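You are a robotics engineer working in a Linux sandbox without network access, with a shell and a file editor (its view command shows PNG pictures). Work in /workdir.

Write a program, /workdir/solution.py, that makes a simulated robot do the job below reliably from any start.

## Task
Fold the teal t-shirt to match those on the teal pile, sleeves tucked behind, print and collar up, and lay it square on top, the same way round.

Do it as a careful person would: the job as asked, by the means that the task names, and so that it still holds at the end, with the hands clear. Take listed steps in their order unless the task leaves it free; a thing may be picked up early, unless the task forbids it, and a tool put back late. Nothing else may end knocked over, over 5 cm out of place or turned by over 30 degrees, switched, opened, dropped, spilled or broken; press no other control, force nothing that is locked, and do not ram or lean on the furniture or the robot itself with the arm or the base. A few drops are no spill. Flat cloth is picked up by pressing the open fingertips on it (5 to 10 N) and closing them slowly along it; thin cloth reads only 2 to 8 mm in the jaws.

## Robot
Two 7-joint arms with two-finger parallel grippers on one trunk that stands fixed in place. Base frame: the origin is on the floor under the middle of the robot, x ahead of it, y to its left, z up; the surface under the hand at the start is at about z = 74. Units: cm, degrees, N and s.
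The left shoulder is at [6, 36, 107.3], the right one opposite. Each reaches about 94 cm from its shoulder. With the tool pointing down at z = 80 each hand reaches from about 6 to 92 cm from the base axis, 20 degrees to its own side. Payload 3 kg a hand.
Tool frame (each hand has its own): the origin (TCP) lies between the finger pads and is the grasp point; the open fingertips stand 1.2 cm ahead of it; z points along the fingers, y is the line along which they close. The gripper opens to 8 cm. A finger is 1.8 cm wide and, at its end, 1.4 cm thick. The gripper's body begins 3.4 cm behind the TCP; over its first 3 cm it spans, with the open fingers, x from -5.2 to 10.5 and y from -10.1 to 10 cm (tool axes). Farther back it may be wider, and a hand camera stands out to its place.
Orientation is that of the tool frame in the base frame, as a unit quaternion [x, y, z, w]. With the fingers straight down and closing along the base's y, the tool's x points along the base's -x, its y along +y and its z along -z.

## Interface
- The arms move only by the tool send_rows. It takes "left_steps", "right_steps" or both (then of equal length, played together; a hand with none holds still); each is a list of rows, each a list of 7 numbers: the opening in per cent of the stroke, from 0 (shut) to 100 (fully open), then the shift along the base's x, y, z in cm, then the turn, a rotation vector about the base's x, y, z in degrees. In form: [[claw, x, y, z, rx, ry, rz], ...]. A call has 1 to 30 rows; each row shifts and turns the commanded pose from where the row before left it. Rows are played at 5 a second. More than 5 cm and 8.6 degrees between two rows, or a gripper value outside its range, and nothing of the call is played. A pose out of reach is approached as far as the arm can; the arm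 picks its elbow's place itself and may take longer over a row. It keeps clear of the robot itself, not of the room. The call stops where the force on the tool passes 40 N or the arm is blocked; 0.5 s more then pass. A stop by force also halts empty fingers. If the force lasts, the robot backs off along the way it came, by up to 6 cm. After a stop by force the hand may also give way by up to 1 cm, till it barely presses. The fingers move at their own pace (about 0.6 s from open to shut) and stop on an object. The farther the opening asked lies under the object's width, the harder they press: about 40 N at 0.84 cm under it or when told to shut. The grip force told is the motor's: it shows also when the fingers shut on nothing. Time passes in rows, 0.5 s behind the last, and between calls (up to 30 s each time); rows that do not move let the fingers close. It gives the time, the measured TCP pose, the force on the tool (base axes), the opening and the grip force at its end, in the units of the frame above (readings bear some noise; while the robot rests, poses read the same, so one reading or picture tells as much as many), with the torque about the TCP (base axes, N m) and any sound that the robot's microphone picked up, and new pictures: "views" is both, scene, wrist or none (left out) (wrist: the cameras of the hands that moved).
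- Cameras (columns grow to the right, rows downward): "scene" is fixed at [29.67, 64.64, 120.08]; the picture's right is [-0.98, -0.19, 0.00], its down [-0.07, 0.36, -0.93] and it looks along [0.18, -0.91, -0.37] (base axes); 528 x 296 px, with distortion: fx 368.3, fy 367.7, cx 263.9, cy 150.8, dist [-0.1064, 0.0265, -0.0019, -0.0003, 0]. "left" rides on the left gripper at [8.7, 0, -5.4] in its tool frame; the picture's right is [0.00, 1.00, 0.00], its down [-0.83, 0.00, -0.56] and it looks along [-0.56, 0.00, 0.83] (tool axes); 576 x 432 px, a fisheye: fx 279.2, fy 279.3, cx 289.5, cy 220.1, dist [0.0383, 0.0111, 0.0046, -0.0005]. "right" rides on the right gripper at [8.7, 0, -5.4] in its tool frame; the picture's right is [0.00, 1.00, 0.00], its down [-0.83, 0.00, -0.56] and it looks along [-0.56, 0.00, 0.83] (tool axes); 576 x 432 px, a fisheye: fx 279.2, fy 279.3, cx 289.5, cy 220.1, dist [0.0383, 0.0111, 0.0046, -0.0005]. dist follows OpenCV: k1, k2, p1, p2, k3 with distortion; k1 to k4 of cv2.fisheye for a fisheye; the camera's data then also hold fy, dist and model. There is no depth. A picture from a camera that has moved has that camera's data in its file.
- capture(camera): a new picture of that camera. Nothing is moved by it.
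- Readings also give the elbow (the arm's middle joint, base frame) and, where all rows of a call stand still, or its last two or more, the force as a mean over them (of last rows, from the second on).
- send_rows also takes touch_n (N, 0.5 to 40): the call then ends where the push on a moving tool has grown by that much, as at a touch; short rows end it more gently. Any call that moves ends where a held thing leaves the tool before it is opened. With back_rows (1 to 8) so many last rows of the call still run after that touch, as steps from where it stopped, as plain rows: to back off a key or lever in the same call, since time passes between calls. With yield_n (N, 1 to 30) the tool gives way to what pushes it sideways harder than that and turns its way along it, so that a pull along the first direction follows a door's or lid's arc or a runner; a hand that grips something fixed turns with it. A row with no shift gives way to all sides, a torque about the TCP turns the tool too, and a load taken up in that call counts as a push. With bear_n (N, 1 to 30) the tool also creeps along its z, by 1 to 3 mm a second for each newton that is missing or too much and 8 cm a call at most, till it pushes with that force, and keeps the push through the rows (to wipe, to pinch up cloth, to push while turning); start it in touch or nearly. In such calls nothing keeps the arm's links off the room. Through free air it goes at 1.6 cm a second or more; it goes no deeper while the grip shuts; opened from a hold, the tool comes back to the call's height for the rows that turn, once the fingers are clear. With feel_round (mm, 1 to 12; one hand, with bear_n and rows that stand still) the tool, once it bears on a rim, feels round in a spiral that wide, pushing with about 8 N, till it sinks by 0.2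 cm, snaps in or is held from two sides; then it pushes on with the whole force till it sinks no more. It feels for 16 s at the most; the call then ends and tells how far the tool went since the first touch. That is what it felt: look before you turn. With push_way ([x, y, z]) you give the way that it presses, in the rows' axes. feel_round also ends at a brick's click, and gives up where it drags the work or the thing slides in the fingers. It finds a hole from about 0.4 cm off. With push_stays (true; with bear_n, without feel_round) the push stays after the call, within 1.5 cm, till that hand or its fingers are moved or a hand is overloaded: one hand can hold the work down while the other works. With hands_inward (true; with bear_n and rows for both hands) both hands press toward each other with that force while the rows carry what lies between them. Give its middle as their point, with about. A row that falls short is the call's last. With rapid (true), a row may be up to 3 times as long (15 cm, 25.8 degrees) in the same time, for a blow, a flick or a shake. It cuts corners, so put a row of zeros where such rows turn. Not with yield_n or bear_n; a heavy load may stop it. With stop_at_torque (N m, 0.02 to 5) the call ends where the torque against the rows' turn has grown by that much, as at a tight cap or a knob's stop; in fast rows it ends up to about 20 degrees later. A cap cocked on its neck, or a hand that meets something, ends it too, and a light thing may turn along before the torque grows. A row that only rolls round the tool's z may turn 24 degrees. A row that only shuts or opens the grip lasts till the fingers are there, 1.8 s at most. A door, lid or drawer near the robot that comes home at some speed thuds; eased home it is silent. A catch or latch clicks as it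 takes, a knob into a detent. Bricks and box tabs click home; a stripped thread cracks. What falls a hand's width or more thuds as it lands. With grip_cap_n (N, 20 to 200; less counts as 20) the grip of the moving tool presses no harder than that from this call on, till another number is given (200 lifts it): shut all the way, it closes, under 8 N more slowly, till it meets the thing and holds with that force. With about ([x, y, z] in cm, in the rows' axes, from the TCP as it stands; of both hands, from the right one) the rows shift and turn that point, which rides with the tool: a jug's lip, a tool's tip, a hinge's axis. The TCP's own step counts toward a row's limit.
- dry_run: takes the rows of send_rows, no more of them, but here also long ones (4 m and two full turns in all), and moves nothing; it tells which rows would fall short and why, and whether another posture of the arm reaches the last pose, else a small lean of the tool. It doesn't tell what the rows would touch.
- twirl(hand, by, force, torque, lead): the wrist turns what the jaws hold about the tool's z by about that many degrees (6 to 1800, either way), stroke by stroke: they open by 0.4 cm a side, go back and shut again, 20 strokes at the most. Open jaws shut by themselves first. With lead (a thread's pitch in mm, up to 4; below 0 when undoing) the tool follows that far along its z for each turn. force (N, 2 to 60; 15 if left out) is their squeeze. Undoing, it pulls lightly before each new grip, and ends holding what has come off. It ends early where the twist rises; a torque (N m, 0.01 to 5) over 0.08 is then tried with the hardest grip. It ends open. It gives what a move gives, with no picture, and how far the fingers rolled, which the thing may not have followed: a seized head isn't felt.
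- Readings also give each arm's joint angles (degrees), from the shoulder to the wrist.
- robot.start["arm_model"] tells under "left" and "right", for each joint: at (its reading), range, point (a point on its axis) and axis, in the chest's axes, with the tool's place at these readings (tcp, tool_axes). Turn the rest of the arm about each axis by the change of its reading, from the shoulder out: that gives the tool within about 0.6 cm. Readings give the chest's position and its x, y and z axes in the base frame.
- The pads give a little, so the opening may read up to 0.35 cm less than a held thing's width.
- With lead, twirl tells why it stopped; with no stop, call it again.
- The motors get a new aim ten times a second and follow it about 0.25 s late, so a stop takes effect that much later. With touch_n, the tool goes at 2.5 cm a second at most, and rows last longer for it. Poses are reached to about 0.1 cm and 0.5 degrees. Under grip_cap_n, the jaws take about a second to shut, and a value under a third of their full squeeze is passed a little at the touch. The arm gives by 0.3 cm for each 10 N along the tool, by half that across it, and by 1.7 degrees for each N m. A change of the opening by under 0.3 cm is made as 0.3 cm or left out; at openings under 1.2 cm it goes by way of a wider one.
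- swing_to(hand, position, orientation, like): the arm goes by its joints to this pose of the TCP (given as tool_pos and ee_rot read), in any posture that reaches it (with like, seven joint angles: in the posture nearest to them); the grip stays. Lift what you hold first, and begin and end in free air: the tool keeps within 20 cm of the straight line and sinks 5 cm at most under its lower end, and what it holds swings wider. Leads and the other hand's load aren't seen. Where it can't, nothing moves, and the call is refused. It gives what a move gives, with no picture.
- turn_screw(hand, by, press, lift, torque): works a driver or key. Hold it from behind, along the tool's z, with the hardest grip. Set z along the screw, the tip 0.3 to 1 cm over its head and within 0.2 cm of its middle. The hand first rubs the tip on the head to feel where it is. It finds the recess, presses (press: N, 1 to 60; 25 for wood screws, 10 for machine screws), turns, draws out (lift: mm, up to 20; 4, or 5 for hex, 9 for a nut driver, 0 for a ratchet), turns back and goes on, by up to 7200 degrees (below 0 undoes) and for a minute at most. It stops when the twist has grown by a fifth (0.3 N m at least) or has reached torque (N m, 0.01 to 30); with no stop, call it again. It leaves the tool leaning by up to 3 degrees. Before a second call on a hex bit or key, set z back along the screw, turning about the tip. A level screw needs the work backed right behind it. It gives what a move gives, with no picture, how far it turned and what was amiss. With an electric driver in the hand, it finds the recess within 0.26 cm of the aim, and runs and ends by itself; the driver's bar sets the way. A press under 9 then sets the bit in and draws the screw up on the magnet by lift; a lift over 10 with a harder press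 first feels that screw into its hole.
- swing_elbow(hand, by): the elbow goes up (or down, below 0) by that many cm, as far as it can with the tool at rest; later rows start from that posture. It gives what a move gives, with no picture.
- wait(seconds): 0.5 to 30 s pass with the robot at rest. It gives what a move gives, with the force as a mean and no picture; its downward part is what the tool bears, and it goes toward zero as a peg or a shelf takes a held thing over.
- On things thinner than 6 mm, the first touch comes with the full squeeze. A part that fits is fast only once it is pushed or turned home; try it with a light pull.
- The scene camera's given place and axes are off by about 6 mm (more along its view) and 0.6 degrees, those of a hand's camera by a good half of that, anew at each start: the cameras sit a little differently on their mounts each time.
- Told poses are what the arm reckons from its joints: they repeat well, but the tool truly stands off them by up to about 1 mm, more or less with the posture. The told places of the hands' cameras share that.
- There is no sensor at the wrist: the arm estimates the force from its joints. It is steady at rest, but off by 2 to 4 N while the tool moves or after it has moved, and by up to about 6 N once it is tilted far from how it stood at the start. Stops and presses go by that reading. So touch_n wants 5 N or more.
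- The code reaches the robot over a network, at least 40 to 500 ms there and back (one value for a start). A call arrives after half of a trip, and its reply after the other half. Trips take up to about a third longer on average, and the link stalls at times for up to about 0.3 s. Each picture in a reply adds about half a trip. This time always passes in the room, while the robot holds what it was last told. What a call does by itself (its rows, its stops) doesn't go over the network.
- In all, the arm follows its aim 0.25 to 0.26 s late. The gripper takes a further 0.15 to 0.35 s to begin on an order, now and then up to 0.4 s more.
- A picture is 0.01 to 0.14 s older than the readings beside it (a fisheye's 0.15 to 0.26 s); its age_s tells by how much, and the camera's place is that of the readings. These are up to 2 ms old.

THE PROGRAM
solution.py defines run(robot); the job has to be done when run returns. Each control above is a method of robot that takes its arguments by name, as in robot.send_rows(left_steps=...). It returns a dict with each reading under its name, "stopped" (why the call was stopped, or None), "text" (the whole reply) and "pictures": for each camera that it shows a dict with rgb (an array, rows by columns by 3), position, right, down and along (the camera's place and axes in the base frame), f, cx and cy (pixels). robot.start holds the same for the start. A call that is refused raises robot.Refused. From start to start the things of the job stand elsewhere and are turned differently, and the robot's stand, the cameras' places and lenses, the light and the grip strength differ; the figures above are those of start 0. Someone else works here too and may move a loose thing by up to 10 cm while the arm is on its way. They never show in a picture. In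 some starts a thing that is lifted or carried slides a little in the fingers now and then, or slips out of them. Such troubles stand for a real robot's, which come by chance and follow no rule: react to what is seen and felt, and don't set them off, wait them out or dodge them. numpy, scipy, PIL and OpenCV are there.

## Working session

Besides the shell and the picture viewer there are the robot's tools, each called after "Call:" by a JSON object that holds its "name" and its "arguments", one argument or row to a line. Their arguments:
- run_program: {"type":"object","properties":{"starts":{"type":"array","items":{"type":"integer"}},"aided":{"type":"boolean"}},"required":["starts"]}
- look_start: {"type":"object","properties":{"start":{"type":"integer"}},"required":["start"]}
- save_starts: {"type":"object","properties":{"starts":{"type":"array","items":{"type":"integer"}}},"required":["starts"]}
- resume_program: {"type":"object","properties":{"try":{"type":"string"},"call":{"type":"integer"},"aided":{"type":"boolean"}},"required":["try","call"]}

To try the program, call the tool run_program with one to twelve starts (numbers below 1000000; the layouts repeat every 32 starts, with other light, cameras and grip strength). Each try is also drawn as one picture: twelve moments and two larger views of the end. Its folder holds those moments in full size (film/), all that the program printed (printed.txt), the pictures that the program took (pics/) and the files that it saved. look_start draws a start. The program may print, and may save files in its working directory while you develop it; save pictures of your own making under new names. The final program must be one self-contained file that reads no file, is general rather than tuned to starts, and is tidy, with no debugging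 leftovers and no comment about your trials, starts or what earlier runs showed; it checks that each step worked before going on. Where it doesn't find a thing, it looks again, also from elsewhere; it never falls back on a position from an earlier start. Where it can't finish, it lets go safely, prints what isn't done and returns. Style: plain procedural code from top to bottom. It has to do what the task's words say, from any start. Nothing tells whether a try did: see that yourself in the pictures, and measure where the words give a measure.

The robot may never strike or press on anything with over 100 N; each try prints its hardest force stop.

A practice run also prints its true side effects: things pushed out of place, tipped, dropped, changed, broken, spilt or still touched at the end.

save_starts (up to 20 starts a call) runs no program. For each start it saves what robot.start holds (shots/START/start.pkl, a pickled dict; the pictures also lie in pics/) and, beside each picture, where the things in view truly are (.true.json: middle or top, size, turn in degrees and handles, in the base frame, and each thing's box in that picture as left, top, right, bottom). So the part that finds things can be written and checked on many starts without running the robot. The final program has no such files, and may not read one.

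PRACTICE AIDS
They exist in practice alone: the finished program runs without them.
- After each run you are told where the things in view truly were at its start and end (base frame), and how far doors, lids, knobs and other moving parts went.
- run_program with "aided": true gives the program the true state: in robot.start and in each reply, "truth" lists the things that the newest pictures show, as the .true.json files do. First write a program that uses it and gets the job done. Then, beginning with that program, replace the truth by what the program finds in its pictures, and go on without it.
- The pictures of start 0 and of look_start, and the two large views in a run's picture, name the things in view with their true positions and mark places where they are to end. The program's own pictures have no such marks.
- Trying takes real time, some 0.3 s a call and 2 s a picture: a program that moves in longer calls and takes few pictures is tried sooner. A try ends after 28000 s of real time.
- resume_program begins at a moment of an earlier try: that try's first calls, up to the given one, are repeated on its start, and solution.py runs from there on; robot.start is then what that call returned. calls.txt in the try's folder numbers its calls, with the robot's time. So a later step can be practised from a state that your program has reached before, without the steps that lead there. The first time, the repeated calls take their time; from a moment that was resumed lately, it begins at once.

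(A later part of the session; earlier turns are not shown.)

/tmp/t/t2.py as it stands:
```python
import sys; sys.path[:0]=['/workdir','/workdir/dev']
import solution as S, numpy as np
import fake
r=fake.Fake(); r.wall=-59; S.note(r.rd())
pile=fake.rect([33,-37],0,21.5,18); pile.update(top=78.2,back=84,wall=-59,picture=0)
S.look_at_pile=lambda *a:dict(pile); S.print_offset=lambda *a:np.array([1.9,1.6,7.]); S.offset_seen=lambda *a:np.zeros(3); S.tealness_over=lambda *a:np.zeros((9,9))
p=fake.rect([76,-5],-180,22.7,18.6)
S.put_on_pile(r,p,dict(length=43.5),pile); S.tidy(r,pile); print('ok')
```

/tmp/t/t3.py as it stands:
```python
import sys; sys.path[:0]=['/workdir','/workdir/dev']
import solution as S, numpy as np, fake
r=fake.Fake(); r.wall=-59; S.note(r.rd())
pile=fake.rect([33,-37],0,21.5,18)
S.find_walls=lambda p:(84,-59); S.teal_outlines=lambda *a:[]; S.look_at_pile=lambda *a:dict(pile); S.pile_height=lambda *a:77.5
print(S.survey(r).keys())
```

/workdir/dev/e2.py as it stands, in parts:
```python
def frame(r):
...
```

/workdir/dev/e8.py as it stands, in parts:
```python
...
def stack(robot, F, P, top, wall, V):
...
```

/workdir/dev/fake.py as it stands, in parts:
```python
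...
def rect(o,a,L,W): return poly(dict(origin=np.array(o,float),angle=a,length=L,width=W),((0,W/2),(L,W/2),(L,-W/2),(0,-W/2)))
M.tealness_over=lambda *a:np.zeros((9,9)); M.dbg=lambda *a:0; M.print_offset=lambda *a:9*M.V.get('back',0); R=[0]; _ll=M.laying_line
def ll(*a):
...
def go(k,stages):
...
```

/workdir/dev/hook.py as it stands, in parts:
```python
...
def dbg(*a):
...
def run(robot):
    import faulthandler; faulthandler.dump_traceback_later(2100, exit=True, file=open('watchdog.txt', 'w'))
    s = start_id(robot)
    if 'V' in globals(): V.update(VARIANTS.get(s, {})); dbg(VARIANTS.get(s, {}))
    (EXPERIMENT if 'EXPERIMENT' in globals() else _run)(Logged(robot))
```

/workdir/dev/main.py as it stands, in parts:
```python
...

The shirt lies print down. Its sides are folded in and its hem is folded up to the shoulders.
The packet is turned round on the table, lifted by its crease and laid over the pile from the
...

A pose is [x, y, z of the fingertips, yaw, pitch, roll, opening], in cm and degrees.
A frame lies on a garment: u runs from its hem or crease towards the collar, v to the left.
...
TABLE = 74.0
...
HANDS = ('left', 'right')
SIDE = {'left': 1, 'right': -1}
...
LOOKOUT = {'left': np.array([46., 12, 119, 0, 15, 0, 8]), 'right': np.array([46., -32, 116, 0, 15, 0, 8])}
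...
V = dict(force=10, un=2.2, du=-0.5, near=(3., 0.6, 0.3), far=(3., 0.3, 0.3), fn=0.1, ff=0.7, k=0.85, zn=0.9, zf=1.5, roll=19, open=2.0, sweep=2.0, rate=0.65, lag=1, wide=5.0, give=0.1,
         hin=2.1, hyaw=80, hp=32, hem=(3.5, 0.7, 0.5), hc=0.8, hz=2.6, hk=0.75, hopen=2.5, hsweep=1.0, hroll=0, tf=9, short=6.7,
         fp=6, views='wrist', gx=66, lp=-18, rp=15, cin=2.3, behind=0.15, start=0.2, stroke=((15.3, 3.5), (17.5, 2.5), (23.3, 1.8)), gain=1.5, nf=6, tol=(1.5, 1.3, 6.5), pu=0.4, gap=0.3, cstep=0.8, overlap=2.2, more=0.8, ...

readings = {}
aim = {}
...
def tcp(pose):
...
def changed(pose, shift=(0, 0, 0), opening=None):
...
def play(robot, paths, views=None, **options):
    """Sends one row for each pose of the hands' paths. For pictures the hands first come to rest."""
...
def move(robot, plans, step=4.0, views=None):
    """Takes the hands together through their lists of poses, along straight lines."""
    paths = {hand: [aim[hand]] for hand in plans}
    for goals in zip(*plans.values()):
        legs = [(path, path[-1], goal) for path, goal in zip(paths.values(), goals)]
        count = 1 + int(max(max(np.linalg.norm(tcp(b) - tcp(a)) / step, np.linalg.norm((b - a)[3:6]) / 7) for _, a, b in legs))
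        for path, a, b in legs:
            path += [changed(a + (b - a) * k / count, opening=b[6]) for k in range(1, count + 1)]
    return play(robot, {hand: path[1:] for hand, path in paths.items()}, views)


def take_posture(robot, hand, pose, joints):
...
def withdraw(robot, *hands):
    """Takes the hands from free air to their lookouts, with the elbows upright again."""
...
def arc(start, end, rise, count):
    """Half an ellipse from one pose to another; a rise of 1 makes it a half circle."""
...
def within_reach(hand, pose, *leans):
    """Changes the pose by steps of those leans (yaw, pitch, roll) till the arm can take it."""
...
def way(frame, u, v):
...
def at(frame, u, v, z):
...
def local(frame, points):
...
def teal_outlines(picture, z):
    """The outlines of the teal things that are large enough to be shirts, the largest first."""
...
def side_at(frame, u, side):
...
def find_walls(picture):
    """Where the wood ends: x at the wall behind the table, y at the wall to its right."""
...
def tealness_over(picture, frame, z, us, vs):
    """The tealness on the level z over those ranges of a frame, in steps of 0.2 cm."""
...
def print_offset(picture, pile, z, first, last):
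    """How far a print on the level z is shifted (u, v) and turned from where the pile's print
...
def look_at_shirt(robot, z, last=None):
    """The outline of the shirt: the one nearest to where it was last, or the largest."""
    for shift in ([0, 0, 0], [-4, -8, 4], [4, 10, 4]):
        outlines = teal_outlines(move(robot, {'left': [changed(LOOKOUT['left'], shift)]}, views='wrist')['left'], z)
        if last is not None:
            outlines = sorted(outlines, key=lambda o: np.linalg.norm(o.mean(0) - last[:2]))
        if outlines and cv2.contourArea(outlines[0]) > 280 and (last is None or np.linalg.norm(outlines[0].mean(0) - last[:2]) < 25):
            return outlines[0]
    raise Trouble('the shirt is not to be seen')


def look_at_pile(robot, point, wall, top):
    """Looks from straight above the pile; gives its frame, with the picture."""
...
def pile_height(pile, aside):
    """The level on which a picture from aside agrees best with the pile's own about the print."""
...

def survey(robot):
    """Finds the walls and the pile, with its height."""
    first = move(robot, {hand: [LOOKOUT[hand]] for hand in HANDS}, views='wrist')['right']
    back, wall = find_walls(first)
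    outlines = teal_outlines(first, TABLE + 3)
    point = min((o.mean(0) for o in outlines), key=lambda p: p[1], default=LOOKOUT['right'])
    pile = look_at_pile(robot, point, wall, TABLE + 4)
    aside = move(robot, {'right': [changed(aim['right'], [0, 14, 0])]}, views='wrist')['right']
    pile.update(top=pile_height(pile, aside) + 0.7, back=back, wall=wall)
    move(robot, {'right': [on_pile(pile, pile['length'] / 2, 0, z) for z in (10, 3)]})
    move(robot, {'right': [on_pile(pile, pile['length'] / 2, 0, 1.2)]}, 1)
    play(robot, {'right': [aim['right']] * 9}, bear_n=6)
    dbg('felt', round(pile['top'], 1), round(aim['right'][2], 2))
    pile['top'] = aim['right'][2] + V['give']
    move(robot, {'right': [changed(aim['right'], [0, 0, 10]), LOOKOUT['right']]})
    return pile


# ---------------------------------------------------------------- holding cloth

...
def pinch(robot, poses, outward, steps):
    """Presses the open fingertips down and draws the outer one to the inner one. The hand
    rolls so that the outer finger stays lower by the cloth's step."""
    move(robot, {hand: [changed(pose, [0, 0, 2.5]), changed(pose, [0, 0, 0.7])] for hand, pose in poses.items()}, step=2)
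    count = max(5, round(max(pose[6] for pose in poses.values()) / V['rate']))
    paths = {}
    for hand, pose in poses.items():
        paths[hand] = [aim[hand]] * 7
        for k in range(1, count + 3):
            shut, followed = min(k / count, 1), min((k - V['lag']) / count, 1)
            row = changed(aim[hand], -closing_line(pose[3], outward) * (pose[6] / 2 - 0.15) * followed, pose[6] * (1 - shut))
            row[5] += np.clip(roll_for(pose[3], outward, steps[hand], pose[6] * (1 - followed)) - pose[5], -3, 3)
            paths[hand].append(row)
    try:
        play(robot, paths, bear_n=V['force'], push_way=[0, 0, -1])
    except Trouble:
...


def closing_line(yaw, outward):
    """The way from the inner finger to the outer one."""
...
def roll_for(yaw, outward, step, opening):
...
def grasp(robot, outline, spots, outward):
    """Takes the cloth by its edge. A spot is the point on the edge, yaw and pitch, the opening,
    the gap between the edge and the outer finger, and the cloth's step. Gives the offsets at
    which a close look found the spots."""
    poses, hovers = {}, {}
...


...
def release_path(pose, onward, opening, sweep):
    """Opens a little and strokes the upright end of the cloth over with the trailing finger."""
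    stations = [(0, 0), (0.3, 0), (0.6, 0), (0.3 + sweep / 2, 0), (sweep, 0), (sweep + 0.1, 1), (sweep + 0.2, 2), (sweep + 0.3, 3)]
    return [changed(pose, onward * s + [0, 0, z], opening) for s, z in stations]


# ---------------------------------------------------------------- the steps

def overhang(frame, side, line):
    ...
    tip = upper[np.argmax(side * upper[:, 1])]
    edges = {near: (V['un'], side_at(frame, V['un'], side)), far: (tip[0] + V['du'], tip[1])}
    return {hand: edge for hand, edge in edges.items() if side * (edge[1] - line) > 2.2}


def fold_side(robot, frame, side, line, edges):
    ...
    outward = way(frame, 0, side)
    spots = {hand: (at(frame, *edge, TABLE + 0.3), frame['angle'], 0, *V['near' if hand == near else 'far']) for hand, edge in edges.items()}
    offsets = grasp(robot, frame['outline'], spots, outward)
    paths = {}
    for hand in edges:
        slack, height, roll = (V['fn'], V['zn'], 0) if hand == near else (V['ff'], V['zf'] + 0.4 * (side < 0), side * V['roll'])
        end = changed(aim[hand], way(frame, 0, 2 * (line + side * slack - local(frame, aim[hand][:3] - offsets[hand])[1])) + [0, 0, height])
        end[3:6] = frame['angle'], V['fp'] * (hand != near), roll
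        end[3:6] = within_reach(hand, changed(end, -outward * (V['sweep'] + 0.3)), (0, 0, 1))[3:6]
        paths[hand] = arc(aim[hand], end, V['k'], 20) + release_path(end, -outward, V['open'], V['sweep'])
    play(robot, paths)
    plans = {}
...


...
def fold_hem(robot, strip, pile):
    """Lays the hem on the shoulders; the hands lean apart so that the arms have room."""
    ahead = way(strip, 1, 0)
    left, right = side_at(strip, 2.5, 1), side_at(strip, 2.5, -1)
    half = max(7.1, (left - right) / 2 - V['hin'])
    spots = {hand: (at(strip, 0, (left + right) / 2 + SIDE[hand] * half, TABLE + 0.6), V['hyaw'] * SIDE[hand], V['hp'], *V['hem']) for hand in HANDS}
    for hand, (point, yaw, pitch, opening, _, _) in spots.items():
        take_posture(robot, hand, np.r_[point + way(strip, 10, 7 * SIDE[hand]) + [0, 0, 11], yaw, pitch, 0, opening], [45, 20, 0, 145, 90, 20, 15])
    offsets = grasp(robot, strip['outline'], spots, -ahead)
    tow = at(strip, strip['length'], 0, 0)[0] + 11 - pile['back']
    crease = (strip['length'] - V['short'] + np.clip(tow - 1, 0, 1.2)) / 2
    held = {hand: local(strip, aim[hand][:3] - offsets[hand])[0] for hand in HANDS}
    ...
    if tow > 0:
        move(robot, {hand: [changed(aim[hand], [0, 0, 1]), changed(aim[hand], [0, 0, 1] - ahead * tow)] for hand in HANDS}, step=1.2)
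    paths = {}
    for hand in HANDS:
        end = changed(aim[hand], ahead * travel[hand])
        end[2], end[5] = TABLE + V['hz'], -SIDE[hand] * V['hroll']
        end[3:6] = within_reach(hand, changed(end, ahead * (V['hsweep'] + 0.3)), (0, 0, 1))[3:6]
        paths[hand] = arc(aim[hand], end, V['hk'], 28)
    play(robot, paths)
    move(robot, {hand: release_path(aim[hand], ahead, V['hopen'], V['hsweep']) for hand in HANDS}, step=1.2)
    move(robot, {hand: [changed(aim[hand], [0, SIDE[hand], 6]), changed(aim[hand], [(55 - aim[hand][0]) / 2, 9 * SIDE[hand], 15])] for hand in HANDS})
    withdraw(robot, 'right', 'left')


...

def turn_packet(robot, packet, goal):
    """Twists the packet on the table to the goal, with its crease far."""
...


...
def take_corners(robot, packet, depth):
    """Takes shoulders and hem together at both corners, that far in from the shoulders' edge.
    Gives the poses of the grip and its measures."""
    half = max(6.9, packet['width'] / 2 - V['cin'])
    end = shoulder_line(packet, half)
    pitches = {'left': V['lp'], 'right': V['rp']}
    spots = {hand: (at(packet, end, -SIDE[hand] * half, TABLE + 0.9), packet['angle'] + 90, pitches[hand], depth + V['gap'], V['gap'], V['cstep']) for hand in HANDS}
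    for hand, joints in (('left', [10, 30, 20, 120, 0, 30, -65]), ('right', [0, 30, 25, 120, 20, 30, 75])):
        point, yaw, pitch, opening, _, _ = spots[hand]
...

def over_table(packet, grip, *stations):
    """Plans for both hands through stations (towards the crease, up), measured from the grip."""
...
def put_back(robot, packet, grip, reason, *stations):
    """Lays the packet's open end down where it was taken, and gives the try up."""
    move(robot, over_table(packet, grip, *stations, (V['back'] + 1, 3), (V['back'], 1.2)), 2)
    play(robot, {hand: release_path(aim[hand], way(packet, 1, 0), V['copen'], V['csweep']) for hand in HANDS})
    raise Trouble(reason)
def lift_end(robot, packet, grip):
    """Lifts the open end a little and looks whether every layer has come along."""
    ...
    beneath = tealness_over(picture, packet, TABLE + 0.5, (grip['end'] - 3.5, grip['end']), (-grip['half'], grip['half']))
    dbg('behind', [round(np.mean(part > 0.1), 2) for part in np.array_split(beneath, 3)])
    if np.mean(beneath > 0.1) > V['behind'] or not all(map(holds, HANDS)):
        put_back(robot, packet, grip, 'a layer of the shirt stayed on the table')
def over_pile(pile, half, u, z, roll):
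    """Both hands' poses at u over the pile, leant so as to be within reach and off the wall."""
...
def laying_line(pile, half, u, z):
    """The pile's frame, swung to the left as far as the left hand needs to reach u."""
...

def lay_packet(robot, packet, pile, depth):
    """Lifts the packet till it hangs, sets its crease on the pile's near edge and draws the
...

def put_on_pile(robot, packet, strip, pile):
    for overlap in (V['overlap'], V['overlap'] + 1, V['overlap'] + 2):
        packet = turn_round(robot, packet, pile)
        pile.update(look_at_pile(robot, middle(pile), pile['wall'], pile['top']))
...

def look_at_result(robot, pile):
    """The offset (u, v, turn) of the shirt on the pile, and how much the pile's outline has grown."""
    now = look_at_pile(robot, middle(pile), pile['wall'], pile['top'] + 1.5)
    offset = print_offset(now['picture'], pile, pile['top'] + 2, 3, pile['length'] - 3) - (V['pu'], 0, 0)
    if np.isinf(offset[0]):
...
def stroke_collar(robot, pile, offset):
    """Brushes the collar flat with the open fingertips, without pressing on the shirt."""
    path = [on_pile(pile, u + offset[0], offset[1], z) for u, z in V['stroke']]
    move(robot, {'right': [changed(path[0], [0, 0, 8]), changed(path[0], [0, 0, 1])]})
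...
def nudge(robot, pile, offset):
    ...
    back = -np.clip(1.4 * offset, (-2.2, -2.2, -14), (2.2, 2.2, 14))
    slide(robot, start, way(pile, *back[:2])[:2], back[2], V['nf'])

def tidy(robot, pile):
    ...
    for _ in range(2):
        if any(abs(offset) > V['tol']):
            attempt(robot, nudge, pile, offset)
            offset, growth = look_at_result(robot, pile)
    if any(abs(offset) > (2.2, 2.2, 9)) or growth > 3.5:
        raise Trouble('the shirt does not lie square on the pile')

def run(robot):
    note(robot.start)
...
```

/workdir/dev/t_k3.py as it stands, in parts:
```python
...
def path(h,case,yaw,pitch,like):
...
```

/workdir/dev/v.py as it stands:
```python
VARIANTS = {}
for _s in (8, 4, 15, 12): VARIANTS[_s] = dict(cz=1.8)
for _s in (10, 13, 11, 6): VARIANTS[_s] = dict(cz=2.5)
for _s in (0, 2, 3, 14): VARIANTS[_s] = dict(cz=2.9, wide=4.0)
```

```bash
cd /workdir/dev; cp main.py main_v9.py; python - <<'P'
s=open('main.py').read()
def rep(a,b,n=1):
    global s
    assert s.count(a)==n,(a,s.count(a))
    s=s.replace(a,b)
def cut(name):
    """removes a function and returns it"""
    global s
    i=s.index('def %s('%name); j=s.index('\n\n\n',i)+3
    f=s[i:j]; s=s[:i]+s[j:]; return f
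# header
i=s.index('The shirt lies print down'); j=s.index('A pose is [x')
s=s[:i]+'''The shirt lies print down. Its sides and sleeves are folded in and its hem is folded up to the
shoulders. The packet is turned round on the table and lifted by shoulders and hem together. Its
crease is set on the pile's near edge and its collar drawn to the far edge, which brings the print
up. Last, the collar is brushed flat and the shirt is squared up with the pile.

'''+s[j:]
i=s.index('SPAN = '); j=s.index('readings = {}')
s=s[:i]+'''SPAN = (21.8, 70.6)         # least and greatest distance from shoulder to wrist
CELL = 0.15                 # size of a top view's pixel
GRID = np.stack(np.meshgrid(np.arange(8, 100, CELL), np.arange(-76, 52, CELL)), -1)

# A pinch is the opening, the gap from the cloth's edge to the outer finger, and the cloth's step there.
CORNER_PINCH = (3.0, 0.6, 0.3)
SLEEVE_PINCH = (3.0, 0.3, 0.3)
HEM_PINCH = (3.5, 0.7, 0.5)
PINCH_FORCE = 10
HEM_SETBACK = 6.7           # keeps the hem behind the collar, with the cloth that the crease takes up
CARRY_PITCH = {'left': -18, 'right': 15}
RELEASE_HEIGHT = 2.9        # fingertips that leave the pile lower than this drag the shirt along
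COLLAR_STROKE = ((15.3, 3.5), (17.5, 2.5), (23.3, 1.8))     # u, and height above the pile
WELL_PLACED = (1.5, 1.3, 6.5)                               # offsets from the pile: u, v, turn
STILL_SQUARE = (2.2, 2.2, 9)

'''+s[j:]
# survey
on_pile=cut('on_pile'); slide=cut('slide')
i=s.index('def survey('); j=s.index('# ---------------------------------------------------------------- holding cloth')
s=s[:i]+on_pile+'''def feel_pile(robot, pile):
    """Refines the pile's height, as seen, by resting the open fingertips on it."""
    move(robot, {'right': [on_pile(pile, pile['length'] / 2, 0, z) for z in (10, 3)]})
    move(robot, {'right': [on_pile(pile, pile['length'] / 2, 0, 1.5)]}, 1)
    play(robot, {'right': [aim['right']] * 26}, bear_n=8)
    pile['top'] += np.clip(aim['right'][2] + 0.2 - pile['top'], -0.8, 0.8)
    move(robot, {'right': [changed(aim['right'], [0, 0, 10]), LOOKOUT['right']]})


def survey(robot):
    """Finds the walls and the pile, with its height."""
    first = move(robot, {hand: [LOOKOUT[hand]] for hand in HANDS}, views='wrist')['right']
    back, wall = find_walls(first)
    outlines = teal_outlines(first, TABLE + 3)
    point = min((o.mean(0) for o in outlines), key=lambda p: p[1], default=LOOKOUT['right'])
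    pile = look_at_pile(robot, point, wall, TABLE + 4)
    aside = move(robot, {'right': [changed(aim['right'], [0, 14, 0])]}, views='wrist')['right']
    pile.update(top=pile_height(pile, aside) + 0.7, back=back, wall=wall)
    feel_pile(robot, pile)
    return pile


'''+s[j:]
rep("/ V['rate']","/ 0.65"); rep("(k - V['lag'])","(k - 1)"); rep("bear_n=V['force']","bear_n=PINCH_FORCE")
rep('''A spot is the point on the edge, yaw and pitch, the opening,
    the gap between the edge and the outer finger, and the cloth's step. Gives the offsets at
    which a close look found the spots."""''','''A spot is the point on the edge, yaw, pitch and the pinch's
    three measures. Gives the offsets at which a close look found the spots."""''')
rep('''    return [changed(pose, onward * s + [0, 0, z], opening) for s, z in stations]


# ---------------------------------------------------------------- the steps
''','''    return [changed(pose, onward * s + [0, 0, z], opening) for s, z in stations]


'''+slide+'''# ---------------------------------------------------------------- folding
''')
rep("{near: (V['un'], side_at(frame, V['un'], side)), far: (tip[0] + V['du'], tip[1])}","{near: (2.2, side_at(frame, 2.2, side)), far: (tip[0] - 0.5, tip[1])}")
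rep('''    spots = {hand: (at(frame, *edge, TABLE + 0.3), frame['angle'], 0, *V['near' if hand == near else 'far']) for hand, edge in edges.items()}
''','''    spots = {hand: (at(frame, *edge, TABLE + 0.3), frame['angle'], 0, *(CORNER_PINCH if hand == near else SLEEVE_PINCH))
             for hand, edge in edges.items()}
''')
rep('''        slack, height, roll = (V['fn'], V['zn'], 0) if hand == near else (V['ff'], V['zf'] + 0.4 * (side < 0), side * V['roll'])
        end = changed(aim[hand], way(frame, 0, 2 * (line + side * slack - local(frame, aim[hand][:3] - offsets[hand])[1])) + [0, 0, height])
        end[3:6] = frame['angle'], V['fp'] * (hand != near), roll
        end[3:6] = within_reach(hand, changed(end, -outward * (V['sweep'] + 0.3)), (0, 0, 1))[3:6]
        paths[hand] = arc(aim[hand], end, V['k'], 20) + release_path(end, -outward, V['open'], V['sweep'])
''','''        slack, height, pitch, roll = (0.1, 0.9, 0, 0) if hand == near else (0.7, 1.5 if side > 0 else 1.9, 6, side * 19)
        held = local(frame, aim[hand][:3] - offsets[hand])[1]
        end = changed(aim[hand], way(frame, 0, 2 * (line + side * slack - held)) + [0, 0, height])
        end[3:6] = frame['angle'], pitch, roll
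        end[3:6] = within_reach(hand, changed(end, -outward * 2.3), (0, 0, 1))[3:6]
        paths[hand] = arc(aim[hand], end, 0.85, 20) + release_path(end, -outward, opening=2, sweep=2)
''')
rep('''    """Lays the hem on the shoulders; the hands lean apart so that the arms have room."""''','''    """Lays the hem on the shoulders. The hands lean apart so that the arms have room, and
    first tow the strip away from the back wall if it lies too near to it."""''')
rep("V['hin']","2.1")
rep('''    spots = {hand: (at(strip, 0, (left + right) / 2 + SIDE[hand] * half, TABLE + 0.6), V['hyaw'] * SIDE[hand], V['hp'], *V['hem']) for hand in HANDS}
''','''    spots = {hand: (at(strip, 0, (left + right) / 2 + SIDE[hand] * half, TABLE + 0.6), 80 * SIDE[hand], 32, *HEM_PINCH)
             for hand in HANDS}
''')
rep('''        take_posture(robot, hand, np.r_[point + way(strip, 10, 7 * SIDE[hand]) + [0, 0, 11], yaw, pitch, 0, opening], [45, 20, 0, 145, 90, 20, 15])
''','''        above = point + way(strip, 10, 7 * SIDE[hand]) + [0, 0, 11]
        take_posture(robot, hand, np.r_[above, yaw, pitch, 0, opening], [45, 20, 0, 145, 90, 20, 15])
''')
rep("V['short']","HEM_SETBACK")
rep('''        move(robot, {hand: [changed(aim[hand], [0, 0, 1]), changed(aim[hand], [0, 0, 1] - ahead * tow)] for hand in HANDS}, step=1.2)
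''','''        move(robot, {hand: [changed(aim[hand], [0, 0, 1] - ahead * d) for d in (0, tow)] for hand in HANDS}, step=1.2)
''')
rep("TABLE + V['hz'], -SIDE[hand] * V['hroll']","TABLE + 2.6, 0")
rep("ahead * (V['hsweep'] + 0.3)","ahead * 1.3"); rep("V['hk']","0.75"); rep("V['hopen'], V['hsweep']","opening=2.5, sweep=1")
rep('''    move(robot, {hand: [changed(aim[hand], [0, SIDE[hand], 6]), changed(aim[hand], [(55 - aim[hand][0]) / 2, 9 * SIDE[hand], 15])] for hand in HANDS})
''','''    move(robot, {hand: [changed(aim[hand], [0, SIDE[hand], 6]), changed(aim[hand], [(55 - aim[hand][0]) / 2, 9 * SIDE[hand], 15])]
                 for hand in HANDS})
''')
rep('''def turn_packet(''','''# ---------------------------------------------------------------- laying it on the pile

def turn_packet(''')
rep("V['tf']","force=9"); rep("V['gx']","66"); rep("V['cin']","2.3")
rep('''    pitches = {'left': V['lp'], 'right': V['rp']}
    spots = {hand: (at(packet, end, -SIDE[hand] * half, TABLE + 0.9), packet['angle'] + 90, pitches[hand], depth + V['gap'], V['gap'], V['cstep']) for hand in HANDS}
''','''    spots = {hand: (at(packet, end, -SIDE[hand] * half, TABLE + 0.9), packet['angle'] + 90, CARRY_PITCH[hand], depth + 0.3, 0.3, 0.8)
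             for hand in HANDS}
''')
rep("(V['back'] + 1, 3), (V['back'], 1.2)","(2.5, 3), (1.5, 1.2)"); rep("way(packet, 1, 0), V['copen'], V['csweep']","way(packet, 1, 0), opening=2.6, sweep=1.5")
rep("    dbg('behind', [round(np.mean(part > 0.1), 2) for part in np.array_split(beneath, 3)])\n","")
rep("V['behind']","0.15")
rep("V['lp']","CARRY_PITCH['left']"); rep("V['rp']","CARRY_PITCH['right']",2)
i=s.index('def lay_packet('); j=s.index('def put_on_pile(')
s=s[:i]+'''def along_pile(frame, half, stations, hands=HANDS):
    """Plans for those hands through stations (u, z, roll, opening) over the pile."""
    return {hand: [changed(over_pile(frame, half, u, z, roll)[hand], opening=opening) for u, z, roll, opening in stations]
            for hand in hands}


def release_on_pile(robot, frame, half, u, depth, hands):
    """Opens by degrees at u and strokes the cloth that was held over to the far edge."""
    z = frame['top'] + RELEASE_HEIGHT
    move(robot, along_pile(frame, half, [(u, z, 0, 0)], hands), step=0.6)
    stations = [(0, 0, 2.6), (0.3, 0, 2.6), (0.6, 0, 4), (1.2, 0, 4), (1.8, 0, 4), (depth + 1.5, 0, 4), (depth + 1.8, 3, 4)]
    move(robot, along_pile(frame, half, [(u + on, z + up, 0, opening) for on, up, opening in stations], hands), step=1)
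    move(robot, {hand: [changed(aim[hand], [-3, 2, 8], 8), changed(aim[hand], [-6, 14 + 6 * SIDE[hand], 16], 8)] for hand in hands})


def lay_packet(robot, packet, pile, depth):
    """Lifts the packet till it hangs, sets its crease on the pile's near edge and draws the
    collar to the far edge. If it had to be laid askew, the right hand draws it square."""
    grip = take_corners(robot, packet, depth)
    lift_end(robot, packet, grip)
    half, hanging = grip['half'], grip['end'] - depth
    first, high = 0.3 + (pile['length'] - packet['length']) / 2, pile['top'] + hanging
    last, low = first + hanging + 0.3, pile['top'] + RELEASE_HEIGHT
    line = laying_line(pile, half, last + 1, low)
    raised = (9, high + 4 - grip['left'][2])
    move(robot, over_table(packet, grip, raised), step=1.8)
    picture = move(robot, along_pile(line, half, [(first - 1, high + 4, -10, 0)]), step=2, views='wrist')['left']
    pile_offset = print_offset(picture, pile, pile['top'] - 0.7, 5, pile['length'] + 2)
    if not all(map(holds, HANDS)) or any(abs(pile_offset) > (2, 2, 8)):
        put_back(robot, packet, grip, 'the shirt has slipped or the pile has moved', raised, (hanging - 2, hanging))
    slope = np.linspace([first, high, -10, 0], [last - 2, low + 1.5, 0, 0], 5)
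    move(robot, along_pile(line, half, [*slope, (last, low, 0, 0)]), step=1.3)
    if line['angle'] == pile['angle']:
        release_on_pile(robot, pile, half, last, depth, HANDS)
    else:
        release_on_pile(robot, line, half, last, depth, ['left'])
        release_on_pile(robot, pile, half, last, depth, ['right'])
    withdraw(robot, 'left', 'right')


'''+s[j:]
rep('''def put_on_pile(robot, packet, strip, pile):
    for overlap in (V['overlap'], V['overlap'] + 1, V['overlap'] + 2):''','''def put_on_pile(robot, packet, strip, pile):
    """Carries the packet over; each further try takes more of the hem into the grip."""
    for overlap in (2.2, 3.2, 4.2):''')
rep("def look_at_result(","# ---------------------------------------------------------------- tidying\n\ndef look_at_result(")
rep("(V['pu'], 0, 0)","(0.4, 0, 0)"); rep("V['stroke']","COLLAR_STROKE"); rep("back[2], V['nf']","back[2], force=6"); rep("V['tol']","WELL_PLACED"); rep("(2.2, 2.2, 9)) or growth","STILL_SQUARE) or growth")
rep("def run(robot):","# ---------------------------------------------------------------- the job\n\ndef run(robot):")
assert "V[" not in s
open('main.py','w').write(s)
P
awk 'length>135{print FILENAME": "FNR": "length}' main.py; python -m pyflakes main.py 2>&1 | head; wc -l main.py
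```

```text
main.py: 317: 137
main.py: 390: 138
python3.13: No module named pyflakes
760 main.py
```

```bash
cd /workdir/dev; python - <<'P'
s=open('main.py').read()
a="""        count = 1 + int(max(max(np.linalg.norm(tcp(b) - tcp(a)) / step, np.linalg.norm((b - a)[3:6]) / 7) for _, a, b in legs))"""
print([ (i+1,l) for i,l in enumerate(s.split('\n')) if len(l)>132])
h=open('hook.py').read()
h=h.replace("    if 'V' in globals(): V.update(VARIANTS.get(s, {})); dbg(VARIANTS.get(s, {}))","    globals().update(VARIANTS.get(s, {})); dbg(VARIANTS.get(s, {}))")
open('hook.py','w').write(h)
f=open('fake.py').read()
f=f.replace("M.print_offset=lambda *a:9*M.V.get('back',0)","M.V={}; M.print_offset=lambda *a:0")
open('fake.py','w').write(f)
P
echo "VARIANTS = {}" > v.py
cat main.py ids.py v.py hook.py > ../solution.py; cd /tmp/t; timeout 250 python t2.py; timeout 100 python t3.py
cat > t4.py <<'P'
import sys; sys.path[:0]=['/workdir/dev']
import fake, numpy as np
M=fake.M
M.V['gx']=66
print(fake.go(8,'sht'))
P
timeout 200 python t4.py
```

```text
[(297, '        if outlines and cv2.contourArea(outlines[0]) > 280 and (last is None or np.linalg.norm(outlines[0].mean(0) - last[:2]) < 25):'), (317, "        return np.corrcoef([tealness_over(p, pile, z, (2, pile['length'] - 4), (-6, 6)).ravel() for p in (pile['picture'], aside)])[0, 1]"), (390, '        pose = np.r_[point + closing_line(yaw, outward) * (gap - opening / 2), yaw, pitch, roll_for(yaw, outward, step, opening), opening]'), (593, "    spots = {hand: (at(packet, end, -SIDE[hand] * half, TABLE + 0.9), packet['angle'] + 90, CARRY_PITCH[hand], depth + 0.3, 0.3, 0.8)")]
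ok
dict_keys(['origin', 'angle', 'length', 'width', 'outline', 'top', 'back', 'wall'])
 8 |side1 a4.0@10% h10.4 w10 L2:38 R4:32 s17 |side-1 a6.6@69% h14.1 w10 L4:28 R2:32 s13 |half a6.8@46% h0.7 w10 L4:28 R4:34 s18 |twist a18.3@10% h28.6 w10 L4:73 R2:50 s37
```

```bash
cd /workdir/dev; python - <<'P'
s=open('main.py').read()
def rep(a,b,n=1):
    global s
    assert s.count(a)==n,(a,s.count(a))
    s=s.replace(a,b)
rep("""            outlines = sorted(outlines, key=lambda o: np.linalg.norm(o.mean(0) - last[:2]))
        if outlines and cv2.contourArea(outlines[0]) > 280 and (last is None or np.linalg.norm(outlines[0].mean(0) - last[:2]) < 25):
""","""            outlines = [o for o in outlines if np.linalg.norm(o.mean(0) - last[:2]) < 25]
            outlines.sort(key=lambda o: np.linalg.norm(o.mean(0) - last[:2]))
        if outlines and cv2.contourArea(outlines[0]) > 280:
""")
rep("""        return np.corrcoef([tealness_over(p, pile, z, (2, pile['length'] - 4), (-6, 6)).ravel() for p in (pile['picture'], aside)])[0, 1]
""","""        views = [tealness_over(p, pile, z, (2, pile['length'] - 4), (-6, 6)).ravel() for p in (pile['picture'], aside)]
        return np.corrcoef(views)[0, 1]
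""")
rep("""        pose = np.r_[point + closing_line(yaw, outward) * (gap - opening / 2), yaw, pitch, roll_for(yaw, outward, step, opening), opening]
""","""        centre = point + closing_line(yaw, outward) * (gap - opening / 2)
        pose = np.r_[centre, yaw, pitch, roll_for(yaw, outward, step, opening), opening]
""")
rep("""    spots = {hand: (at(packet, end, -SIDE[hand] * half, TABLE + 0.9), packet['angle'] + 90, CARRY_PITCH[hand], depth + 0.3, 0.3, 0.8)
             for hand in HANDS}
""","""    corners = {hand: at(packet, end, -SIDE[hand] * half, TABLE + 0.9) for hand in HANDS}
    spots = {hand: (corners[hand], packet['angle'] + 90, CARRY_PITCH[hand], depth + 0.3, 0.3, 0.8) for hand in HANDS}
""")
open('main.py','w').write(s)
P
cat main.py ids.py v.py hook.py > ../solution.py; cd /tmp/t; timeout 250 python t2.py; timeout 100 python t3.py; timeout 200 python t4.py; timeout 100 python t.py 2>&1 | tail -3
```

```text
ok
dict_keys(['origin', 'angle', 'length', 'width', 'outline', 'top', 'back', 'wall'])
 8 |side1 a4.0@10% h10.4 w10 L2:38 R4:32 s17 |side-1 a6.6@69% h14.1 w10 L4:28 R2:32 s13 |half a6.8@46% h0.7 w10 L4:28 R4:34 s18 |twist a18.3@10% h28.6 w10 L4:73 R2:50 s37
    pictures = note(robot.send_rows(**options))
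                    ^^^^^^^^^^^^^^^
AttributeError: 'NoneType' object has no attribute 'send_rows'
```

Call:
{"name": "run_program", "arguments": {
  "starts": [8,4,40,36,10,13,1,5,7,9,15,12],
  "aided": true
}}

```text
start 8: the program ran to its end; ended at 240 s after 75 calls; force stops 1, the hardest at 40 N; side effects: none; picture: runs/024_start8/film.png
truly, at the start (base frame, cm): teal band t-shirt middle [54.3, 1.5, 74.2], its own corners (two of the hem, then the upper outer ends) [[28.6, -10.9, 74.2], [34.4, 21.9, 74.2], [70.0, 24.4, 74.3], [61.2, -25.4, 74.3]], the middle of its top edge [74.3, -2.0, 74.2], 100% lying open; folded teal t-shirt middle [42.8, -37.0, 77.1], turned -114.0 degrees; folded teal t-shirt middle [43.7, -36.6, 75.0], turned -117.0 degrees; cleaning caddy middle [45.6, 49.0, 75.3], turned -90.0 degrees
truly, at the end (base frame, cm): teal band t-shirt middle [42.7, -37.3, 79.3], its own corners (two of the hem, then the upper outer ends) [[51.7, -39.2, 79.2], [48.7, -43.5, 79.1], [47.4, -35.1, 80.0], [42.4, -41.8, 79.2]], the middle of its top edge [53.1, -41.7, 78.1], 29% lying open; folded teal t-shirt middle [42.8, -37.1, 77.1], turned -114.0 degrees; folded teal t-shirt middle [43.7, -36.6, 75.0], turned -117.0 degrees

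start 4: the program ran to its end; ended at 240 s after 68 calls; force stops 0; side effects: none; picture: runs/024_start4/film.png
truly, at the start (base frame, cm): teal band t-shirt middle [59.2, 11.0, 74.2], its own corners (two of the hem, then the upper outer ends) [[32.1, 2.1, 74.2], [42.1, 33.9, 74.2], [77.7, 31.7, 74.3], [62.6, -16.5, 74.3]], the middle of its top edge [78.5, 5.0, 74.2], 100% lying open; folded teal t-shirt middle [51.9, -34.7, 77.1], turned -106.0 degrees; folded teal t-shirt middle [52.9, -34.6, 75.0], turned -109.0 degrees; cleaning caddy middle [50.5, 54.0, 75.3], turned -90.0 degrees
truly, at the end (base frame, cm): teal band t-shirt middle [51.1, -34.6, 79.4], its own corners (two of the hem, then the upper outer ends) [[60.9, -33.9, 79.1], [59.1, -41.1, 79.4], [53.1, -30.2, 79.5], [52.4, -38.8, 79.0]], the middle of its top edge [61.1, -38.7, 78.5], 28% lying open; folded teal t-shirt middle [51.9, -34.7, 77.1], turned -106.0 degrees; folded teal t-shirt middle [52.9, -34.6, 75.0], turned -109.0 degrees

start 40: the program ran to its end; ended at 244 s after 74 calls; force stops 0; side effects: none; picture: runs/024_start40/film.png
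truly, at the start (base frame, cm): teal band t-shirt middle [54.3, 1.5, 74.2], its own corners (two of the hem, then the upper outer ends) [[28.6, -10.9, 74.2], [34.4, 21.9, 74.2], [70.0, 24.4, 74.3], [61.2, -25.3, 74.3]], the middle of its top edge [74.3, -2.0, 74.2], 100% lying open; folded teal t-shirt middle [42.8, -37.0, 77.1], turned -114.0 degrees; folded teal t-shirt middle [43.7, -36.6, 75.0], turned -117.0 degrees; cleaning caddy middle [45.5, 49.0, 75.3], turned -90.0 degrees
truly, at the end (base frame, cm): teal band t-shirt middle [41.5, -36.8, 79.4], its own corners (two of the hem, then the upper outer ends) [[50.8, -37.6, 79.1], [48.5, -42.5, 79.2], [44.9, -32.6, 79.7], [41.0, -40.7, 79.1]], the middle of its top edge [51.1, -41.1, 79.1], 27% lying open; folded teal t-shirt middle [42.8, -37.0, 77.1], turned -114.0 degrees; folded teal t-shirt middle [43.7, -36.6, 75.0], turned -117.0 degrees

start 36: the program ran to its end; ended at 222 s after 68 calls; force stops 1, the hardest at 42 N; side effects: none; picture: runs/024_start36/film.png
truly, at the start (base frame, cm): teal band t-shirt middle [59.2, 11.0, 74.2], its own corners (two of the hem, then the upper outer ends) [[32.1, 2.1, 74.2], [42.1, 33.9, 74.2], [77.7, 31.6, 74.3], [62.5, -16.5, 74.3]], the middle of its top edge [78.5, 4.9, 74.2], 100% lying open; folded teal t-shirt middle [51.9, -34.7, 77.1], turned -106.0 degrees; folded teal t-shirt middle [52.9, -34.6, 75.0], turned -109.0 degrees; cleaning caddy middle [50.6, 54.0, 75.3], turned -90.0 degrees
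truly, at the end (base frame, cm): teal band t-shirt middle [51.7, -34.4, 79.5], its own corners (two of the hem, then the upper outer ends) [[61.9, -35.6, 79.2], [59.0, -39.8, 78.9], [55.7, -31.2, 80.0], [51.2, -39.7, 79.3]], the middle of its top edge [62.2, -38.4, 78.3], 27% lying open; folded teal t-shirt middle [51.9, -34.7, 77.1], turned -106.0 degrees; folded teal t-shirt middle [52.9, -34.6, 75.0], turned -109.0 degrees

start 10: the program ran to its end; ended at 224 s after 74 calls; force stops 0; side effects: none; picture: runs/024_start10/film.png
truly, at the start (base frame, cm): teal band t-shirt middle [53.9, 6.6, 74.2], its own corners (two of the hem, then the upper outer ends) [[27.7, -4.8, 74.2], [34.8, 27.8, 74.2], [70.5, 28.8, 74.3], [59.7, -20.5, 74.3]], the middle of its top edge [73.7, 2.3, 74.2], 100% lying open; folded teal t-shirt middle [38.8, -37.0, 77.1], turned -86.0 degrees; folded teal t-shirt middle [40.0, -36.3, 75.0], turned -89.0 degrees; cleaning caddy middle [45.5, 49.0, 75.3], turned -90.0 degrees
truly, at the end (base frame, cm): teal band t-shirt middle [37.8, -37.1, 79.4], its own corners (two of the hem, then the upper outer ends) [[46.9, -33.2, 79.9], [47.8, -39.8, 79.5], [39.2, -31.3, 79.5], [39.3, -41.5, 79.4]], the middle of its top edge [48.3, -36.9, 78.5], 26% lying open; folded teal t-shirt middle [38.8, -37.0, 77.1], turned -86.0 degrees; folded teal t-shirt middle [40.0, -36.3, 75.0], turned -89.0 degrees

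start 13: the program ran to its end; ended at 249 s after 77 calls; force stops 0; side effects: none; picture: runs/024_start13/film.png
truly, at the start (base frame, cm): teal band t-shirt middle [53.0, 0.6, 74.2], its own corners (two of the hem, then the upper outer ends) [[29.7, -15.8, 74.2], [30.1, 17.5, 74.2], [64.8, 25.7, 74.3], [64.2, -24.8, 74.3]], the middle of its top edge [73.3, 0.3, 74.2], 100% lying open; cleaning caddy middle [50.6, 44.0, 75.3], turned -90.0 degrees; folded teal t-shirt middle [52.0, -49.9, 77.1], turned -80.0 degrees; folded teal t-shirt middle [53.1, -48.7, 75.0], turned -83.0 degrees
truly, at the end (base frame, cm): teal band t-shirt middle [52.0, -50.0, 79.3], its own corners (two of the hem, then the upper outer ends) [[61.5, -46.2, 79.1], [62.9, -52.0, 79.2], [53.1, -44.7, 79.6], [54.9, -54.8, 79.1]], the middle of its top edge [60.9, -48.9, 79.7], 26% lying open; folded teal t-shirt middle [52.0, -49.9, 77.1], turned -80.0 degrees; folded teal t-shirt middle [53.1, -48.7, 75.0], turned -83.0 degrees

start 1: the program ran to its end; ended at 206 s after 68 calls; force stops 0; side effects: none; picture: runs/024_start1/film.png
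truly, at the start (base frame, cm): teal band t-shirt middle [57.4, 4.4, 74.2], its own corners (two of the hem, then the upper outer ends) [[32.5, -9.5, 74.2], [36.3, 23.6, 74.2], [71.7, 28.2, 74.3], [66.0, -21.9, 74.3]], the middle of its top edge [77.6, 2.2, 74.2], 100% lying open; folded teal t-shirt middle [50.7, -40.5, 77.1], turned -65.0 degrees; folded teal t-shirt middle [51.4, -39.9, 75.0], turned -67.0 degrees; cleaning caddy middle [45.5, 49.0, 75.3], turned -90.0 degrees
truly, at the end (base frame, cm): teal band t-shirt middle [50.4, -40.7, 79.6], its own corners (two of the hem, then the upper outer ends) [[58.0, -33.3, 79.2], [59.2, -41.4, 79.0], [49.3, -36.1, 80.8], [54.4, -43.0, 78.7]], the middle of its top edge [59.3, -37.8, 78.9], 25% lying open; folded teal t-shirt middle [50.7, -40.5, 77.1], turned -65.0 degrees; folded teal t-shirt middle [51.4, -39.9, 75.0], turned -67.0 degrees

start 5: the program ran to its end; ended at 222 s after 68 calls; force stops 0; side effects: none; picture: runs/024_start5/film.png
truly, at the start (base frame, cm): teal band t-shirt middle [55.9, 3.4, 74.2], its own corners (two of the hem, then the upper outer ends) [[37.6, -18.6, 74.2], [29.3, 13.7, 74.2], [60.7, 30.7, 74.3], [73.3, -18.2, 74.3]], the middle of its top edge [75.5, 8.4, 74.2], 100% lying open; folded teal t-shirt middle [40.5, -34.1, 77.1], turned -92.0 degrees; folded teal t-shirt middle [41.5, -34.0, 75.0], turned -95.0 degrees; cleaning caddy middle [45.6, 49.0, 75.3], turned -90.0 degrees
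truly, at the end (base frame, cm): teal band t-shirt middle [40.5, -34.1, 79.4], its own corners (two of the hem, then the upper outer ends) [[50.7, -31.2, 79.1], [48.7, -38.0, 79.7], [42.1, -28.3, 79.8], [42.1, -38.7, 78.7]], the middle of its top edge [50.6, -33.8, 79.2], 27% lying open; folded teal t-shirt middle [40.5, -34.1, 77.1], turned -92.0 degrees; folded teal t-shirt middle [41.5, -34.0, 75.0], turned -94.0 degrees

start 7: the program ran to its end; ended at 218 s after 68 calls; force stops 0; side effects: none; picture: runs/024_start7/film.png
truly, at the start (base frame, cm): teal band t-shirt middle [55.0, 4.9, 74.2], its own corners (two of the hem, then the upper outer ends) [[29.7, -8.2, 74.2], [34.5, 24.7, 74.2], [70.0, 28.3, 74.3], [62.7, -21.7, 74.3]], the middle of its top edge [75.1, 2.0, 74.2], 100% lying open; folded teal t-shirt middle [43.4, -36.1, 77.1], turned -99.0 degrees; folded teal t-shirt middle [44.4, -36.4, 75.0], turned -101.0 degrees; cleaning caddy middle [45.5, 49.0, 75.3], turned -90.0 degrees
truly, at the end (base frame, cm): teal band t-shirt middle [42.9, -36.6, 79.4], its own corners (two of the hem, then the upper outer ends) [[53.0, -33.6, 79.2], [51.1, -40.7, 79.1], [45.6, -32.1, 79.5], [42.9, -40.4, 79.1]], the middle of its top edge [53.6, -38.3, 78.5], 28% lying open; folded teal t-shirt middle [43.4, -36.1, 77.1], turned -99.0 degrees; folded teal t-shirt middle [44.4, -36.4, 75.0], turned -101.0 degrees

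start 9: the program ran to its end; ended at 24 s after 15 calls; force stops 1, the hardest at 40 N; side effects: none; picture: runs/024_start9/film.png
truly, at the start (base frame, cm): teal band t-shirt middle [50.8, -2.1, 74.2], its own corners (two of the hem, then the upper outer ends) [[27.4, -18.3, 74.2], [28.0, 15.0, 74.2], [62.7, 22.9, 74.3], [61.8, -27.5, 74.2]], the middle of its top edge [71.1, -2.5, 74.2], 100% lying open; cleaning caddy middle [45.5, 49.0, 75.3], turned -90.0 degrees; folded teal t-shirt middle [39.2, -33.1, 77.1], turned -83.0 degrees; folded teal t-shirt middle [40.4, -32.2, 75.0], turned -86.0 degrees
truly, at the end (base frame, cm): teal band t-shirt middle [50.8, -2.1, 74.2], its own corners (two of the hem, then the upper outer ends) [[27.4, -18.3, 74.2], [28.0, 15.0, 74.2], [62.7, 22.9, 74.3], [61.8, -27.5, 74.2]], the middle of its top edge [71.1, -2.5, 74.2], 100% lying open; folded teal t-shirt middle [39.2, -33.1, 77.1], turned -83.0 degrees; folded teal t-shirt middle [40.4, -32.2, 75.0], turned -86.0 degrees
Not done, the shirt does not lie folded on the pile: stopped in row 15 (right hand): the force on the tool passed its limit at 40 N (the readings are from after the stop); the commanded pose is now the measured one

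start 15: the program ran to its end; ended at 226 s after 68 calls; force stops 0; side effects: none; picture: runs/024_start15/film.png
truly, at the start (base frame, cm): teal band t-shirt middle [52.6, 9.0, 74.2], its own corners (two of the hem, then the upper outer ends) [[31.4, -10.1, 74.2], [27.8, 23.1, 74.2], [61.3, 35.3, 74.3], [66.7, -14.9, 74.3]], the middle of its top edge [72.8, 11.1, 74.2], 100% lying open; folded teal t-shirt middle [44.1, -34.3, 77.1], turned -99.0 degrees; folded teal t-shirt middle [45.1, -34.6, 75.0], turned -101.0 degrees; cleaning caddy middle [45.6, 54.0, 75.3], turned -90.0 degrees
truly, at the end (base frame, cm): teal band t-shirt middle [43.4, -34.4, 79.4], its own corners (two of the hem, then the upper outer ends) [[53.7, -32.5, 79.3], [51.3, -37.7, 79.0], [46.8, -29.7, 79.7], [44.1, -39.7, 79.1]], the middle of its top edge [54.2, -36.1, 78.6], 26% lying open; folded teal t-shirt middle [44.1, -34.3, 77.1], turned -99.0 degrees; folded teal t-shirt middle [45.1, -34.6, 75.0], turned -101.0 degrees

start 12: the program ran to its end; ended at 219 s after 67 calls; force stops 0; side effects: none; picture: runs/024_start12/film.png
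truly, at the start (base frame, cm): teal band t-shirt middle [48.7, 5.1, 74.2], its own corners (two of the hem, then the upper outer ends) [[26.1, -12.2, 74.2], [25.1, 21.1, 74.2], [59.4, 30.7, 74.3], [60.9, -19.7, 74.3]], the middle of its top edge [69.0, 5.7, 74.2], 100% lying open; cleaning caddy middle [45.5, 49.0, 75.3], turned -90.0 degrees; folded teal t-shirt middle [43.9, -39.9, 77.1], turned -79.0 degrees; folded teal t-shirt middle [45.0, -38.6, 75.0], turned -82.0 degrees
truly, at the end (base frame, cm): teal band t-shirt middle [43.6, -40.1, 79.5], its own corners (two of the hem, then the upper outer ends) [[52.1, -35.8, 79.5], [52.1, -41.5, 79.1], [44.3, -34.7, 80.5], [46.5, -44.0, 79.0]], the middle of its top edge [54.2, -39.6, 78.3], 26% lying open; folded teal t-shirt middle [43.9, -39.9, 77.1], turned -79.0 degrees; folded teal t-shirt middle [45.0, -38.6, 75.0], turned -82.0 degrees
```

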